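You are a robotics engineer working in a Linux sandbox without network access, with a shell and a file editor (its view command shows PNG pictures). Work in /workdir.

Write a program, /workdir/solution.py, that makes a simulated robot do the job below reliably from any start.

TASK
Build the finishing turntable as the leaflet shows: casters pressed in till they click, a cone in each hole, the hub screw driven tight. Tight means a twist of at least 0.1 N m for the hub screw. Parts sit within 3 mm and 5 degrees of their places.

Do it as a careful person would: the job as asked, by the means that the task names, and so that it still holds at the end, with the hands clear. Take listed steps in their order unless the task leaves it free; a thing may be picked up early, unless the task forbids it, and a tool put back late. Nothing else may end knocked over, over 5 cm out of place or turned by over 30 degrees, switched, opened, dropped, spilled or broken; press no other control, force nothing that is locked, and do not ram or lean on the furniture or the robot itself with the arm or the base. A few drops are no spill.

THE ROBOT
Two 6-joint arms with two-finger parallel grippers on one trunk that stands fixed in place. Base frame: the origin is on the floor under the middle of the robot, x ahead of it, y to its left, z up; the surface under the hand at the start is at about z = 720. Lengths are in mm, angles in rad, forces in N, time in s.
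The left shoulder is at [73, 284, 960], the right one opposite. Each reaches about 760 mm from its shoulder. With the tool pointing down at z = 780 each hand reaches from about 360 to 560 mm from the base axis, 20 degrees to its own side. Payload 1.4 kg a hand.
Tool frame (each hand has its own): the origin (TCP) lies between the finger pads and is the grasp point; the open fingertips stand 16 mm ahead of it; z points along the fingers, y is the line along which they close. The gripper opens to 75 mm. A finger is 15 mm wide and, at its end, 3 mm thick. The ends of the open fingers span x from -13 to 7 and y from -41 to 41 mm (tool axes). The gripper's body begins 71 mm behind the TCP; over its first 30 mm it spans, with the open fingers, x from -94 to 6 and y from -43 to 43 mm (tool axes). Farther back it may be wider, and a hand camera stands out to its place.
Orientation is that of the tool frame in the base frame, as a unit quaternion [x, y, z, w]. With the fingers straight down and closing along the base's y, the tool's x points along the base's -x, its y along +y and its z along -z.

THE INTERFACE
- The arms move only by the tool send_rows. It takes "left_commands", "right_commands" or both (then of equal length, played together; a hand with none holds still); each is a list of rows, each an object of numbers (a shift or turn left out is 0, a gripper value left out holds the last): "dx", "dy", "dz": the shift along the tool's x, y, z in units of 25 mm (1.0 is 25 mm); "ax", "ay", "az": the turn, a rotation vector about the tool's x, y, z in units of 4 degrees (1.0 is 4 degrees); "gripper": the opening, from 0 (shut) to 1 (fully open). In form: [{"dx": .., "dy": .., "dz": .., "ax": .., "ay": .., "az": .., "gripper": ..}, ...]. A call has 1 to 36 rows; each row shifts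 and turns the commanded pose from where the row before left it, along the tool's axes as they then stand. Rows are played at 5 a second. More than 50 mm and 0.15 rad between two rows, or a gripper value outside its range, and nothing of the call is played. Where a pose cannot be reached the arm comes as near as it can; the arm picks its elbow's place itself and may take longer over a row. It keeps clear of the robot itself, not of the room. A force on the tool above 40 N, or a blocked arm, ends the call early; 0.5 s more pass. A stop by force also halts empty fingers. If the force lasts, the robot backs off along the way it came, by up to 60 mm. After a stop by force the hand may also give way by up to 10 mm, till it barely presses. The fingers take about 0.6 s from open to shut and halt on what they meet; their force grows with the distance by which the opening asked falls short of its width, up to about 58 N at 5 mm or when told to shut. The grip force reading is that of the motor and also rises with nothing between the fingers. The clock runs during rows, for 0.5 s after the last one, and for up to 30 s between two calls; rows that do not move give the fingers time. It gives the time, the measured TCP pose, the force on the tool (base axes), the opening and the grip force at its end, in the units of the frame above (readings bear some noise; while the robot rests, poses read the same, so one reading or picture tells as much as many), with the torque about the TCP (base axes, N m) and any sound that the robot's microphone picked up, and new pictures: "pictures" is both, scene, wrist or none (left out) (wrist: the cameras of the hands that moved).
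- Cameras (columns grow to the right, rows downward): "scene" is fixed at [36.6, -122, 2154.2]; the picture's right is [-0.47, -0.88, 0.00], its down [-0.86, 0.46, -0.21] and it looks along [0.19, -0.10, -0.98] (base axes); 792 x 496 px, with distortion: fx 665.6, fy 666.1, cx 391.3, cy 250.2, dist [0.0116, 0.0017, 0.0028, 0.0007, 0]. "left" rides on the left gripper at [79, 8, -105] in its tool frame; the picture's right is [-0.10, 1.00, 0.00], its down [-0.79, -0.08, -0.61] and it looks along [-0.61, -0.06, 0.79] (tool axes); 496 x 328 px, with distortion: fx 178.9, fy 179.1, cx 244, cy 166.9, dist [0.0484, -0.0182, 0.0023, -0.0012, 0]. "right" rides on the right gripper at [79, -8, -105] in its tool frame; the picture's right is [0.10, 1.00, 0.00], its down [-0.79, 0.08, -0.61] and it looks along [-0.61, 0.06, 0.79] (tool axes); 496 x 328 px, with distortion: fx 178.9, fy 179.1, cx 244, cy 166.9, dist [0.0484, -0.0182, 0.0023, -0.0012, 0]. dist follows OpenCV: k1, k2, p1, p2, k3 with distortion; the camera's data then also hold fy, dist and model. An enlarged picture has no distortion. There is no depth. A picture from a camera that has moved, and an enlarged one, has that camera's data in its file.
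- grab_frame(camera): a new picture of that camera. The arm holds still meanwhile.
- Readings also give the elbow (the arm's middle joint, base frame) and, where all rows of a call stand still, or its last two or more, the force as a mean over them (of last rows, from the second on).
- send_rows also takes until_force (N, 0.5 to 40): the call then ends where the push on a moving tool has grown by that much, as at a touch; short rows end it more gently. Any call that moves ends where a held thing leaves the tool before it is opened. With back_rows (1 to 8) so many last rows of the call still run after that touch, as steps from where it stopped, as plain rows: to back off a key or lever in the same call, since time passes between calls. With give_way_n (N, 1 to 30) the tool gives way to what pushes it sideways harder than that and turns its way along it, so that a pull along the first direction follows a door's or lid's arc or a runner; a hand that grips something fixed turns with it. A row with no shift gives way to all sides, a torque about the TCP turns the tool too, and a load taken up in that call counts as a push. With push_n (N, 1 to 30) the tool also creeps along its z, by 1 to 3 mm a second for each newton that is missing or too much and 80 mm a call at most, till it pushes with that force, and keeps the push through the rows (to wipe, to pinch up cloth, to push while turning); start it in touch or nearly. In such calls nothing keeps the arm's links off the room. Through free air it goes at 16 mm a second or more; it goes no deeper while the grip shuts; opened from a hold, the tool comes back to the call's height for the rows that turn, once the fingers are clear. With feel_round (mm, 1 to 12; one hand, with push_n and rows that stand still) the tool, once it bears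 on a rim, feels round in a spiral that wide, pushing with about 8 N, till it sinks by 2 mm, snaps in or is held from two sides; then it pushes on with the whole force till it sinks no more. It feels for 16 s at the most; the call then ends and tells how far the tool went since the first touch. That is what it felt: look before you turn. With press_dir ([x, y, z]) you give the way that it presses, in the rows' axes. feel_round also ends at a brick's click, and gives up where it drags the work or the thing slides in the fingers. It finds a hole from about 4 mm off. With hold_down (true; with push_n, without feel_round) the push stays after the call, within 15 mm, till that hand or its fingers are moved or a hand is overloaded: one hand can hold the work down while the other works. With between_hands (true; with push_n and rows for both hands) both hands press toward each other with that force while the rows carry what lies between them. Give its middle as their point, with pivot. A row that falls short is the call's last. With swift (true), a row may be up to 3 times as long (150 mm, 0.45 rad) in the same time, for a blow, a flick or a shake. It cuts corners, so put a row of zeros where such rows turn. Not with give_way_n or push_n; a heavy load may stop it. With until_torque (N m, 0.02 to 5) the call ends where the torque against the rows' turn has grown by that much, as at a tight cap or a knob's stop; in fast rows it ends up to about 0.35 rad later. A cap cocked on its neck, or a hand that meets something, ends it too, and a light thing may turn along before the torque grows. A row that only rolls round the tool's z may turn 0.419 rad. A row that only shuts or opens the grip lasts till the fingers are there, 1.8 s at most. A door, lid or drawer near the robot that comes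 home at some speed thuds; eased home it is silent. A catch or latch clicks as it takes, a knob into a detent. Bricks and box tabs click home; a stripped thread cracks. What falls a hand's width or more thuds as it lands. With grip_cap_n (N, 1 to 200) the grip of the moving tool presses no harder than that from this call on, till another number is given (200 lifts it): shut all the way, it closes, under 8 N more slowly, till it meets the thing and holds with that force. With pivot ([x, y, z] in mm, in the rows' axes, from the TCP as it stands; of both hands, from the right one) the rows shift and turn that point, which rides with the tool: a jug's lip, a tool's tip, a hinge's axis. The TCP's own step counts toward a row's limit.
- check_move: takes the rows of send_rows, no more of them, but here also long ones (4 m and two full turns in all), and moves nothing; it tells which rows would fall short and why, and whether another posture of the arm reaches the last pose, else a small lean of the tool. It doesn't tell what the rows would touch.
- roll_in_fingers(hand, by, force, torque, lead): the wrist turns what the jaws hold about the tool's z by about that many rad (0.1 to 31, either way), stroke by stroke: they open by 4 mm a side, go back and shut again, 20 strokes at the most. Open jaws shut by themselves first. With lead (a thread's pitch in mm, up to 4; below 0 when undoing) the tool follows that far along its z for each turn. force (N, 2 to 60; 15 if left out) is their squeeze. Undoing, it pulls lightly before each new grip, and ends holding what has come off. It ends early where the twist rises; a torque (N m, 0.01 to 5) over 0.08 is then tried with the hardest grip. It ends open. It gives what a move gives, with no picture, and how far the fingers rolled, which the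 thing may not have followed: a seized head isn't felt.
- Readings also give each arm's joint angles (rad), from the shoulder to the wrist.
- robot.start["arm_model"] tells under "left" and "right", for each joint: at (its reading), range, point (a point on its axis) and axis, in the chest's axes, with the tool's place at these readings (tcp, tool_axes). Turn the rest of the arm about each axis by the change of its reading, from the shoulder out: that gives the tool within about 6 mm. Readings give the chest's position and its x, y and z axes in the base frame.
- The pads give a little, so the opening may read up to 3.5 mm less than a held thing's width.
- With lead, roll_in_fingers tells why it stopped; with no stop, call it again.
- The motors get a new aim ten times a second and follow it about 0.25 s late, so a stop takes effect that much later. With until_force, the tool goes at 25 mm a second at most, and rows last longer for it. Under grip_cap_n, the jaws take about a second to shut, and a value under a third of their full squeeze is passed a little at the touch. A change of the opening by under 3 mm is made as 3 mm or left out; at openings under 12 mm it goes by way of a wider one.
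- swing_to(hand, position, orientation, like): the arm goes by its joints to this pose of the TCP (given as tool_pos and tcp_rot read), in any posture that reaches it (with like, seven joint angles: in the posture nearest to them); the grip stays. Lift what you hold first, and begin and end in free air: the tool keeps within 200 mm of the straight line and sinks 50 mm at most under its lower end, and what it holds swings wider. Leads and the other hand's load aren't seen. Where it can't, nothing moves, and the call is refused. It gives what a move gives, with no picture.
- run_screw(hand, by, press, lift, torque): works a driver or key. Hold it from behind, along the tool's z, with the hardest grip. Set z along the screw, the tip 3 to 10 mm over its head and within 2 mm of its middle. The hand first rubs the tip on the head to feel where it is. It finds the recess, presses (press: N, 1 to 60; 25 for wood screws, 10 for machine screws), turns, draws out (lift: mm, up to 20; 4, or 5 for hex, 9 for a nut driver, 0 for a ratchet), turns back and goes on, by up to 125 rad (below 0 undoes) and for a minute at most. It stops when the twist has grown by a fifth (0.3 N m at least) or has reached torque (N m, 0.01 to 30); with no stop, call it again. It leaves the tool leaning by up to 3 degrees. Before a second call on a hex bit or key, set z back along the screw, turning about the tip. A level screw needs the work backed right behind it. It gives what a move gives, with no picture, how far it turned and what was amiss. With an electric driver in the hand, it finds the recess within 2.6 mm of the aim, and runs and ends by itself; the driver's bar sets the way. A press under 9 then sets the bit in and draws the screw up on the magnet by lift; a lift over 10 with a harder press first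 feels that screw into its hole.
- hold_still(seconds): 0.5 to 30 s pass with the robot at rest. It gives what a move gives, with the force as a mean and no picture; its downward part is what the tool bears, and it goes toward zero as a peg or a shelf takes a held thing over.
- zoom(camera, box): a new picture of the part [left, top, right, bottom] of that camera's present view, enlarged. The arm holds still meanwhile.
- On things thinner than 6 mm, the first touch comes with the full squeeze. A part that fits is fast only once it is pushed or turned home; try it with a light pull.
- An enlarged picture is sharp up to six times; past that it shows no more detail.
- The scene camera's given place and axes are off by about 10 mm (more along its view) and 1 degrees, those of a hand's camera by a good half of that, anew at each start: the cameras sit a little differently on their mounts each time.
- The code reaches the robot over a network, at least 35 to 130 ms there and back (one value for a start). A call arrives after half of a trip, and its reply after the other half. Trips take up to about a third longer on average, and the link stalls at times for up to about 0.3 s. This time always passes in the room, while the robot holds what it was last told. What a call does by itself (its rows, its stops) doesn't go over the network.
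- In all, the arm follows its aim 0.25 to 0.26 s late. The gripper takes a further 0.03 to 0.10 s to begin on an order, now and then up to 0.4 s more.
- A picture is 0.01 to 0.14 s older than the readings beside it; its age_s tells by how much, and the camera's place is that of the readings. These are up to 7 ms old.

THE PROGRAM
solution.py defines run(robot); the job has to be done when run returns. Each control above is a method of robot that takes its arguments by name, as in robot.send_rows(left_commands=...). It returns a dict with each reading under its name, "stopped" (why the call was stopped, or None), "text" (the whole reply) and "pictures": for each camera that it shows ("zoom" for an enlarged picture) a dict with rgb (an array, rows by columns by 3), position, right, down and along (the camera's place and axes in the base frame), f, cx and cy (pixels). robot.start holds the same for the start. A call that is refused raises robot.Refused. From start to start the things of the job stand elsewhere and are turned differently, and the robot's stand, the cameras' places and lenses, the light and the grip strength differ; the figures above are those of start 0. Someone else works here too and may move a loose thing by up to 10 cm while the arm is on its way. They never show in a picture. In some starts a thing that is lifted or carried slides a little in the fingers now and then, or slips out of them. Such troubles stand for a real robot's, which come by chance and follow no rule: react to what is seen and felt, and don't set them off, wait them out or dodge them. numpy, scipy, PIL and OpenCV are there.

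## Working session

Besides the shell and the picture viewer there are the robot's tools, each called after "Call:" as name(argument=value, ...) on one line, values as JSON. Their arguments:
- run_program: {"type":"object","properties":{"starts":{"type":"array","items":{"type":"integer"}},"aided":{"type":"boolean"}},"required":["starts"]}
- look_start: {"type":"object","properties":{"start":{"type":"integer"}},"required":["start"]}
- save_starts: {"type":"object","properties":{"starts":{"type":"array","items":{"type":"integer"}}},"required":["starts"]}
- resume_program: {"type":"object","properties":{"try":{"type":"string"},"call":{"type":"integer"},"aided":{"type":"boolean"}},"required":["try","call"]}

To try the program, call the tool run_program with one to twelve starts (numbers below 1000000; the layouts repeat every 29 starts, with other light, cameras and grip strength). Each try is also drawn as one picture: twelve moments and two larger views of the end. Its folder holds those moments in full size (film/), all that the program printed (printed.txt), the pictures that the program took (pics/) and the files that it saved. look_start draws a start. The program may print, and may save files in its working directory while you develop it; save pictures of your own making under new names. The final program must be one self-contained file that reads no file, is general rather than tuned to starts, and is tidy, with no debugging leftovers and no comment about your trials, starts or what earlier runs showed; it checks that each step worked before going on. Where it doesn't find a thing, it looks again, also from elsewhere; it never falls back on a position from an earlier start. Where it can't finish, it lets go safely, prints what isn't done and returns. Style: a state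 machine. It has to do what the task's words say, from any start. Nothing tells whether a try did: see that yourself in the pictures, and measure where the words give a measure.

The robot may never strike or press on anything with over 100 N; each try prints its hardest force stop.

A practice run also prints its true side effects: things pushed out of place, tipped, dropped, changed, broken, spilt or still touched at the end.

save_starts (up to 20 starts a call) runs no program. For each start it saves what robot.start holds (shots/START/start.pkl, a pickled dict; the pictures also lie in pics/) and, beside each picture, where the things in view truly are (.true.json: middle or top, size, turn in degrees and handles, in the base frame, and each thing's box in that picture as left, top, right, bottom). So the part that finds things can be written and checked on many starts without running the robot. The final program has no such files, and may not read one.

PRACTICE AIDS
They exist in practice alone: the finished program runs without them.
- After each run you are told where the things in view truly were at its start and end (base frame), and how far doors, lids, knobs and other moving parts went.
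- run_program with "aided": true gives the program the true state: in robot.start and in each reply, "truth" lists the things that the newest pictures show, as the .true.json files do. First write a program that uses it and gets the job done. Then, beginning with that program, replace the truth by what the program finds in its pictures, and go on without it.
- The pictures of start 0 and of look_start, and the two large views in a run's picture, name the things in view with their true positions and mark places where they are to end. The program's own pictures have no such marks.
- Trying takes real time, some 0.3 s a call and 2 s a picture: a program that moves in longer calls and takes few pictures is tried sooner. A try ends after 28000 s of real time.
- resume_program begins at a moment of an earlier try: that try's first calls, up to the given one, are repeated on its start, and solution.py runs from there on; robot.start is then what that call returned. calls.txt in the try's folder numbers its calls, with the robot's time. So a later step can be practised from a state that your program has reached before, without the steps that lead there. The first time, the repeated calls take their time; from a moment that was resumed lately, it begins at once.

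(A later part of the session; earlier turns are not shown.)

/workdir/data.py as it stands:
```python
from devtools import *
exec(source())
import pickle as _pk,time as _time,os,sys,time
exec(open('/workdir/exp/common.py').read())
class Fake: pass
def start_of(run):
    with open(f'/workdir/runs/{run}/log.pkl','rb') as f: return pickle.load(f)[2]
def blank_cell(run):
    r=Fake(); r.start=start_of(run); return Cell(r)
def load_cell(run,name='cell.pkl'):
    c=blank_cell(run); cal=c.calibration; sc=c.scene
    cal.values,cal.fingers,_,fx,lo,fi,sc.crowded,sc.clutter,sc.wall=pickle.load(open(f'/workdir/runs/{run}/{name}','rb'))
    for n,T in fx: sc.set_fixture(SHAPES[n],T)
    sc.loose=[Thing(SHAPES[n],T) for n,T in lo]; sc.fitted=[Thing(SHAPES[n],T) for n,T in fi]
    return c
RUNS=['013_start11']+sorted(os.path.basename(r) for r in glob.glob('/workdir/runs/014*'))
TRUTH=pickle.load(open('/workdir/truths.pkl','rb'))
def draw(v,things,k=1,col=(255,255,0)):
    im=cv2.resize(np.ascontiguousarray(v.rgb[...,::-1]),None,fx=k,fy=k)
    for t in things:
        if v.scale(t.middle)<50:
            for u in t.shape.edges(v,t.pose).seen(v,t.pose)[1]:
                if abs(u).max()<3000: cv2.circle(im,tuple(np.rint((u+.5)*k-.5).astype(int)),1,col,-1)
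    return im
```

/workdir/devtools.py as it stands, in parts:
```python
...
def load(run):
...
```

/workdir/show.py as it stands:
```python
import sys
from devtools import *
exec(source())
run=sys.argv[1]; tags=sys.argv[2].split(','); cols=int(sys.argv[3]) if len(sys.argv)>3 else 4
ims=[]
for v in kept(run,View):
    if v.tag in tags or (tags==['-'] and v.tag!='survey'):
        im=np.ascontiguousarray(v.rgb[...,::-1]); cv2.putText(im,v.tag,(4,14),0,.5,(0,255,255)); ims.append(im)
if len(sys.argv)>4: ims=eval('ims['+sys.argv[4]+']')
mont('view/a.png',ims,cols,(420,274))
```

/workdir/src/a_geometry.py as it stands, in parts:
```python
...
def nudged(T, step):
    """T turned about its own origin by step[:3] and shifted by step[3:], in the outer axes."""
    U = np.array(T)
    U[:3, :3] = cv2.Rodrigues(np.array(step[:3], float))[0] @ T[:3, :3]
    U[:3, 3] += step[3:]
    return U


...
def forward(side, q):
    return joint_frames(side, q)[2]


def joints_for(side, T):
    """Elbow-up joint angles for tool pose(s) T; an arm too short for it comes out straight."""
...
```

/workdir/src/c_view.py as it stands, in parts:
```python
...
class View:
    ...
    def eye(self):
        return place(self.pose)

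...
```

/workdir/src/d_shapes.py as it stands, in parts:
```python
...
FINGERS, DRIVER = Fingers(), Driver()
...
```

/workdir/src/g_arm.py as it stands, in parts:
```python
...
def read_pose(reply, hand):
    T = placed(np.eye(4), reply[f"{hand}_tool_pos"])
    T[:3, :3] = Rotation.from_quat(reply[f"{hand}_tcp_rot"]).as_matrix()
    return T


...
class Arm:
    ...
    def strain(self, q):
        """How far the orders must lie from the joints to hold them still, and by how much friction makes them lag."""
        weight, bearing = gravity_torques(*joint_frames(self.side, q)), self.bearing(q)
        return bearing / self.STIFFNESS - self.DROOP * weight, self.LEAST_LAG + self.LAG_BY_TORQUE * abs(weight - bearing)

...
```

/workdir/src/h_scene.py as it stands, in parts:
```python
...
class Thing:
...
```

Call:
resume_program(try="023_start0", call=621, aided=true)

```text
start 0: the program ran to its end; ended at 1112 s after 107 calls; force stops 0; side effects: tt tool power is still touched; picture: runs/026_start0/film.png
truly, at the start (base frame, mm): turntable base middle [307.0, -278.0, 753.0], turned -97.0 degrees; bronze sleeve middle [296.0, -105.0, 743.0], turned -159.0 degrees; turntable platter middle [468.0, 76.0, 734.0], turned 76.0 degrees; hub washer middle [234.0, -39.0, 724.0], turned 177.0 degrees; painting cone middle [497.0, -128.0, 743.0], turned -64.0 degrees; painting cone middle [590.0, -493.0, 730.0], turned 121.0 degrees; painting cone middle [595.0, -528.0, 743.0], turned 140.0 degrees; painting cone middle [568.0, -197.0, 743.0], turned 105.0 degrees; painting cone middle [507.0, -596.0, 743.0], turned 40.0 degrees; painting cone middle [340.0, -625.0, 743.0], turned 41.0 degrees; ball caster middle [307.0, -571.0, 732.0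], turned -16.0 degrees; ball caster middle [412.0, -153.0, 732.0], turned 96.0 degrees; ball caster middle [458.0, -255.0, 732.0], turned 107.0 degrees; ball caster middle [445.0, -327.0, 732.0], turned 103.0 degrees; ball caster middle [499.0, -281.0, 732.0], turned 5.0 degrees; ball caster middle [227.0, -523.0, 732.0], turned -143.0 degrees
truly, at the end (base frame, mm): turntable base middle [307.0, -278.0, 753.0], turned -97.0 degrees; turntable platter middle [307.0, -278.0, 769.0], turned 70.0 degrees; hub washer middle [308.0, -279.0, 788.0], turned 83.0 degrees; painting cone middle [238.0, -290.0, 782.0], turned -20.0 degrees; painting cone middle [590.0, -493.0, 730.0], turned 121.0 degrees; painting cone middle [595.0, -528.0, 743.0], turned 140.0 degrees; painting cone middle [352.0, -332.0, 782.0], turned 88.0 degrees; painting cone middle [507.0, -596.0, 743.0], turned 40.0 degrees; painting cone middle [284.0, -344.0, 782.0], turned 46.0 degrees; hub screw middle [307.0, -278.0, 791.0], turned 168.0 degrees; green electric screwdriver middle [312.0, -274.0, 963.0], turned -75.0 degrees; green electric screwdriver direction bar middle [305.0, -277.0, 913.0], slid to 5.0 (shut -5.0, open 5.0); green electric screwdriver shaft middle [307.0, -277.0, 860.0], turned to -626.6 degrees (shut 0.0, open 360.0)
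truly, parts that move: green electric screwdriver direction bar slides from -5 (shut) to 5 (open) mm: 5 at the start, 5 to 5 on the way, 5 at the end; green electric screwdriver shaft turns from 0 (shut) to 360 (open) degrees: 0 at the start, -626.6 to 0 on the way, -626.6 at the end
```

```bash
cd /workdir; sed 's/  */ /g; s/np.float64//g; s/, None//g' runs/026_start0/out.txt | head -80;  python show.py 026_start0 - 4 -12:
```

```text
[[ 0.52 -0.31 2.14 1.09 2.5 1.35 49.28 112.36]
 [ 0.49 -0.45 2.25 0.88 2.43 1.05 44.87 121.42]
 [ 0.45 -0.57 2.34 0.71 2.31 0.78 42.78 136.48]
 [ 0.37 -0.68 2.41 0.6 2.14 0.54 41.54 154.31]
 [ 0.27 -0.75 2.45 0.53 1.93 0.34 41.23 169.66]
 [ 0.14 -0.79 2.47 0.5 1.69 0.15 41.47 177.51]
 [ 0.01 -0.79 2.47 0.5 1.44 -0.04 41.8 174.93]
 [ -0.12 -0.76 2.45 0.53 1.19 -0.22 42.14 162.77]
 [ -0.22 -0.68 2.41 0.6 0.98 -0.43 42.8 145.56]
 [ -0.3 -0.58 2.34 0.71 0.81 -0.67 44.14 129.52]
 [ -0.35 -0.45 2.25 0.87 0.69 -0.94 46.28 119.94]
 [ -0.37 -0.31 2.14 1.08 0.62 -1.24 54.39 117.62]]
[ 0.01 -0.79 2.47 0.5 1.44 -0.04]
[array([366.92, -85.25, 874.44]), array([ 42.75, -1.07, 1127.21])]
seen [10.14 1.23 15.97] model [ 2.96 0.74 14.93] tilt 0.4 s 0.68 0.62 [('hub screw', [307.0, -278.0, 793.0], 50.0, 0), ('ver shaft', [317.0, -277.0, 869.0])] 957.6
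 settle 1.7512649983042665 [0.79 1.2 2.82]
seen [0.82 0.68 3.08] model [0.9 1.08 2.23] tilt 1.1 s 0.64 0.68 [('hub screw', [307.0, -278.0, 793.0], 50.0, 0), ('ver shaft', [308.0, -276.0, 855.0])] 975.1
 settle 0.520978389023433 [-0.22 0.04 0.77]
seen [-1.97 2.67 -1.99] model [-0.73 0.38 0.14] tilt 0.8 s 0.51 0.68 [('hub screw', [307.0, -278.0, 793.0], 50.0, 0), ('ver shaft', [307.0, -276.0, 852.0])] 989.8
 settle 1.071712928997723 [-0.71 0.11 2.6 ]
seen [-0.38 -0.33 3.29] model [-0.11 0.48 3.58] tilt 0.4 s 0.66 0.68 [('hub screw', [307.0, -278.0, 793.0], 50.0, 0), ('ver shaft', [308.0, -279.0, 857.0])] 1007.0
 settle 1.572855098273288 [ 1.17 -1. 1.26]
seen [ 2.79 -1.84 3.58] model [ 1.59 -1.29 2.36] tilt 0.6 s 0.64 0.69 [('hub screw', [307.0, -278.0, 793.0], 50.0, 0), ('ver shaft', [311.0, -279.0, 856.0])] 1021.6
 settle 1.1292290064278485 [ 0.81 -0.46 0.68]
seen [0.5 0.86 0.57] model [ 1.52 -0.56 1.59] tilt 1.5 s 0.67 0.69 [('hub screw', [307.0, -278.0, 793.0], 50.0, 0), ('ver shaft', [309.0, -278.0, 854.0])] 1036.7
 settle 0.9977709190146424 [ 0.53 -0.62 0.89]
seen [ 0.81 -1.81 2.22] model [ 0.53 -0.62 0.99] tilt 1.4 s 0.64 0.65 [('hub screw', [307.0, -278.0, 793.0], 50.0, 0), ('ver shaft', [309.0, -280.0, 855.0])] 1051.4
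 settle 1.8779742482568282 [ 0.82 -1.53 1.81]
seen [ 0.72 -1.65 1.93] model [ 0.82 -1.53 2.01] tilt 1.7 s 0.66 0.65 [('hub screw', [307.0, -278.0, 793.0], 50.0, 0), ('ver shaft', [309.0, -279.0, 854.0])] 1066.4
 settle 0.9728189393349996 [-0.54 -0.21 1.58]
seen [-0.59 -0.5 1.85] model [-0.39 -0.3 2.11] tilt 2.1 s 0.65 0.68 [('hub screw', [307.0, -278.0, 793.0], 50.0, 0), ('ver shaft', [308.0, -277.0, 855.0])] 1081.1
 down [-0.64 -0.1 -3.25] [-2. 0. -1.] []
seen [-0.09 0.17 -2.78] model [-0.6 -0.07 -3.38] tilt 3.1 s 0.72 0.65 [('hub screw', [307.0, -278.0, 793.0], 50.0, 0), ('ver shaft', [309.0, -277.0, 850.0])] 1090.0
call 86
 p0 [ 0.28 -0.28 -2.2 ] [-1. -1. 1.] [-0.03, 0.12, 0.05] [] 1091.7 [('hub screw', [307.0, -278.0, 793.0], 50.0, 0), ('ver shaft', [309.0, -277.0, 849.0])]
 p1 [-0.29 -1.57 -2.75] [-1. 1. 2.] [0.0, 0.04, 0.01] [] 1093.1 [('hub screw', [307.0, -278.0, 793.0], 50.0, 0), ('ver shaft', [309.0, -277.0, 849.0])]
 p2 [-1.62 -2.17 -4.29] [ 0. -0. 3.] [0.01, -0.19, -0.05] [] 1094.6 [('hub screw', [307.0, -278.0, 792.0], -15.0, 0), ('ver shaft', [309.0, -277.0, 849.0])]
 r0 [-1.38 -1.89 -4.4 ] [2. 1. 3.] [0.1, -0.25, -0.05] [] 1096.9 [('hub screw', [307.0, -278.0, 792.0], 116.0, 0), ('ver shaft', [309.0, -277.0, 849.0])]
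 r1 [-1.18 -1.89 -4.59] [1. 0. 3.] [0.11, -0.25, 0.01] [] 1099.3 [('hub screw', [307.0, -278.0, 791.0], -26.0, 0), ('ver shaft', [310.0, -277.0, 848.0])]
 r2 [-1.18 -1.77 -4.69] [2. 0. 3.] [0.04, -0.3, -0.02] [] 1101.6 [('hub screw', [307.0, -278.0, 791.0], -76.0, 0), ('ver shaft', [310.0, -277.0, 848.0])]
 r3 [-1.18 -1.77 -4.79] [ 2. -0. 1.] [0.06, -0.32, 0.02] [] 1103.8 [('hub screw', [307.0, -278.0, 791.0], -125.0, 0), ('ver shaft', [310.0, -277.0, 848.0])]
 r4 [-0.99 -1.53 -4.89] [2. 0. 2.] [0.08, -0.31, -0.04] [] 1106.1 [('hub screw', [307.0, -278.0, 791.0], -158.0, 0), ('ver shaft', [310.0, -277.0, 848.0])]
 r5 [-0.99 -1.53 -4.99] [1. 0. 3.] [0.05, -0.18, 0.0] [] 1108.3 [('hub screw', [307.0, -278.0, 791.0], -163.0, 0), ('ver shaft', [310.0, -277.0, 848.0])]
 up [-3.1 -1.06 7.68] [-1. 1. -6.] [0.0, -0.03, -0.02] [] 1111.6 [('hub screw', [307.0, -278.0, 791.0], 168.0, 0), ('ver shaft', [307.0, -277.0, 860.0])]
```

```bash
cd /workdir; cat > t14.py <<'E'
from data import *
np.set_printoptions(precision=1)
run=sys.argv[1]
c=load_cell('018_start0'); a=c.arms['right']; H,_,_,_,o,_=pickle.load(open(f'runs/{sys.argv[2]}/drv.pkl','rb')); a.held=Thing(DRIVER,H)
L=load(run); T=forward(-1,o); pq=joints_for(-1,read_pose(L[0][2],'right')); R=[]
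for n,k,r in L:
    if n=='send_rows' and 'right_commands' in k:
        for row in k['right_commands']: T=T@nudged(np.eye(4),np.r_[np.radians([row.get(a,0)*4 for a in('ax','ay','az')]),[row.get(a,0)*25 for a in('dx','dy','dz')]])
        o2=joints_for(-1,T); q=joints_for(-1,read_pose(r,'right')); st,lag=a.strain(q)
        if len(k['right_commands'])==4:
            R.append([o2-o,q-pq,(o-pq-st),lag,o2-q-st])
            if len(R)<22: print('do',1e3*(o2-o),'dq',1e3*(q-pq),'gap',1e3*(o2-q-st))
        pq=q; o=o2
R=np.array(R[:-3])*1e3; do,dq,g,lag,g2=R.transpose(1,0,2); still=abs(do)<.3; rel=abs(g)/lag
for lo,hi in((0,.3),(.3,.6),(.6,.8),(.8,1),(1,2)):
    m=still&(rel>=lo)&(rel<hi); print(lo,m.sum(),(dq*np.sign(g))[m].mean().round(2),dq[m].std().round(2))
for j in range(6):
    m=~still[:,j]; same=m&(np.sign(do[:,j])==np.sign(g[:,j])); rev=m&~same
    print(j,'still',dq[still[:,j],j].std().round(1),'same',same.sum(),(abs(dq)-abs(do))[same,j].mean().round(1),(dq-do)[same,j].std().round(1),'rev',rev.sum(),'gap+',np.median(g2[m&(dq[:,j]>1),j]).round(1),'gap-',np.median(g2[m&(dq[:,j]<-1),j]).round(1),'lag',lag[0,j].round(1))
E
python t14.py 026_start0 023_start0 2>/dev/null
```

```text
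do [ 7.4 24.6  0.  -0.   0.   0. ] dq [ 7.3 12.5 -1.5  2.1  2.5  0.8] gap [ 10.7   8.2  17.5 -18.9  11.6  -6. ]
do [ 2.6  6.2  0.   0.  -0.  -0. ] dq [10.4  2.9  0.8 -2.2  7.5 -0.4] gap [  2.9  11.4  16.7 -16.7   3.8  -5.4]
do [0.  5.3 0.  0.  0.  0. ] dq [-3.7  8.3  0.   0.8 -2.1 -0.8] gap [  6.7   8.4  16.6 -18.3   6.   -4.7]
do [ 3.4 -0.   0.  -2.4 -0.  -0. ] dq [ 4.8  6.2  0.5 -1.5  3.1  0.8] gap [  5.3   2.2  16.  -19.6   2.8  -5.5]
do [  1.9 -17.7   0.   -0.   -0.   -0. ] dq [ 5.1 -5.6  1.4 -1.3 -2.3 -0.4] gap [  2.1  -9.9  14.6 -17.9   5.1  -5.1]
do [  0.   -7.2   0.   -0.    0.  -13.7] dq [  0.7 -13.4  -1.    1.3  -0.5  -5.3] gap [  1.4  -3.7  15.7 -18.1   5.5 -13.3]
do [ 0.   0.   3.3 -0.   0.  -3.1] dq [ 1.1 -3.2  9.  -5.8  2.7 -0.3] gap [  0.3  -0.5  10.  -12.2   2.7 -16. ]
do [-0.   0.   1.8  0.  -0.  -1.3] dq [-2.4 -0.   0.5 -0.  -2.1 -5.8] gap [  2.7  -0.5  11.2 -12.2   4.7 -11.3]
do [-0.  -0.   1.3  0.   0.  26.9] dq [ 2.6 -1.4  1.2 -0.7  2.3 10.5] gap [  0.1   0.9  11.4 -11.5   2.5   4.8]
do [  0.   -0.    1.6  -0.    0.  -19.1] dq [-7.9  2.2 -0.8  1.1 -8.5 -8.2] gap [  8.   -1.4  13.7 -12.9  11.1  -6.1]
do [ 2.1  0.  -0.   0.   0.   0. ] dq [ 0.  -0.2  0.8 -0.7  0.   0. ] gap [ 10.2  -1.2  12.9 -12.2  11.1  -6.1]
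do [ 2.2 -0.   0.   0.  -0.  -0. ] dq [10.3 -0.8  0.8  0.4 10.4  4.9] gap [  2.1  -0.4  12.1 -12.5   0.5 -11. ]
do [-0.   0.  -5.6 -0.  -0.  -4.1] dq [-4.5  2.4 -7.3  0.8 -2.1 -3.1] gap [ -4.1   8.2 -27.8  17.5  -7.2  -9.3]
do [ 0.   0.1 -0.   0.   0.   0. ] dq [ 0.   0.7 -1.4  0.6  0.   0. ] gap [ -4.1   7.6 -26.4  16.9  -7.2  -9.3]
do [-0.  1. -0.  0. -0. -0.] dq [ 0.6 -0.  -0.7  0.5  1.4  2.1] gap [ -4.7   8.7 -25.7  16.4  -8.6 -11.4]
do [ 0.   1.4 -0.   0.   0.   0. ] dq [-0.  -0.6  0.6 -1.8 -0.   0.2] gap [ -4.7  10.6 -26.3  18.3  -8.6 -11.6]
do [-0.   3.7 -0.   0.  -0.  -0. ] dq [-2.4  9.3 -0.6  0.4 -0.7 -0.4] gap [ -2.2   5.1 -25.8  17.2  -7.7 -11.2]
do [ 0.   0.  -2.8 -0.   0.  25.9] dq [-3.4 -0.7 -2.5  0.6 -7.3  2.8] gap [  1.2   5.8 -26.1  16.7  -0.1  11.7]
do [ 0.   2.6  0.  -0.   0.   0. ] dq [ 6.5  0.4 -3.5  0.3  8.9  6.6] gap [ -5.3   8.  -22.6  16.7  -9.3   5.1]
do [ 0.   3.3 -0.   0.   0.   0. ] dq [-4.3  3.  -0.1  3.9 -5.2 -2.2] gap [ -1.    8.3 -22.5  12.2  -3.8   7.2]
do [  0.   11.5  -0.  -39.9   0.    0. ] dq [  2.8   5.8   0.7 -11.3   2.2   2.1] gap [ -3.8  14.1 -23.1 -16.1  -6.1   5.1]
0 46 -0.29 3.33
0.3 55 0.31 2.1
0.6 47 1.11 2.4
0.8 33 0.85 2.43
1 29 1.17 2.08
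0 still 2.9 same 17 0.7 3.9 rev 1 gap+ 9.6 gap- 16.1 lag 8.0
1 still 2.3 same 20 -0.3 3.8 rev 6 gap+ 8.4 gap- -3.6 lag 6.8
2 still 1.1 same 6 0.8 2.7 rev 0 gap+ 10.7 gap- -27.0 lag 17.2
3 still 1.7 same 5 -0.8 1.5 rev 2 gap+ 15.0 gap- -16.1 lag 19.2
4 still 3.8 same 0 nan nan rev 0 gap+ nan gap- nan lag 13.8
5 still 2.2 same 12 0.9 4.9 rev 8 gap+ 8.6 gap- -9.0 lag 12.5
```

```bash
cd /workdir && ls && wc -l src/*
```

```text
an1.py
an2.py
bak
build.py
data.py
dev
devtools.py
edit.py
exp
kin.py
lag.npy
mont.py
o.sh
pics
runs
shots
show.py
solution.py
src
start0
t1.py
t10.py
t11.py
t12.py
t13.py
t14.py
t2.py
t3.py
t4.py
t5.py
t6.py
t7.py
t7b.py
t8.py
t9.py
truths.pkl
view
  157 src/a_geometry.py
  239 src/c_view.py
  286 src/d_shapes.py
  162 src/e_calibration.py
  114 src/f_plates.py
  199 src/g_arm.py
  129 src/h_scene.py
  180 src/i_parts.py
  119 src/j_pilot.py
  132 src/k_hand.py
   81 src/l_cell.py
 1798 total
```

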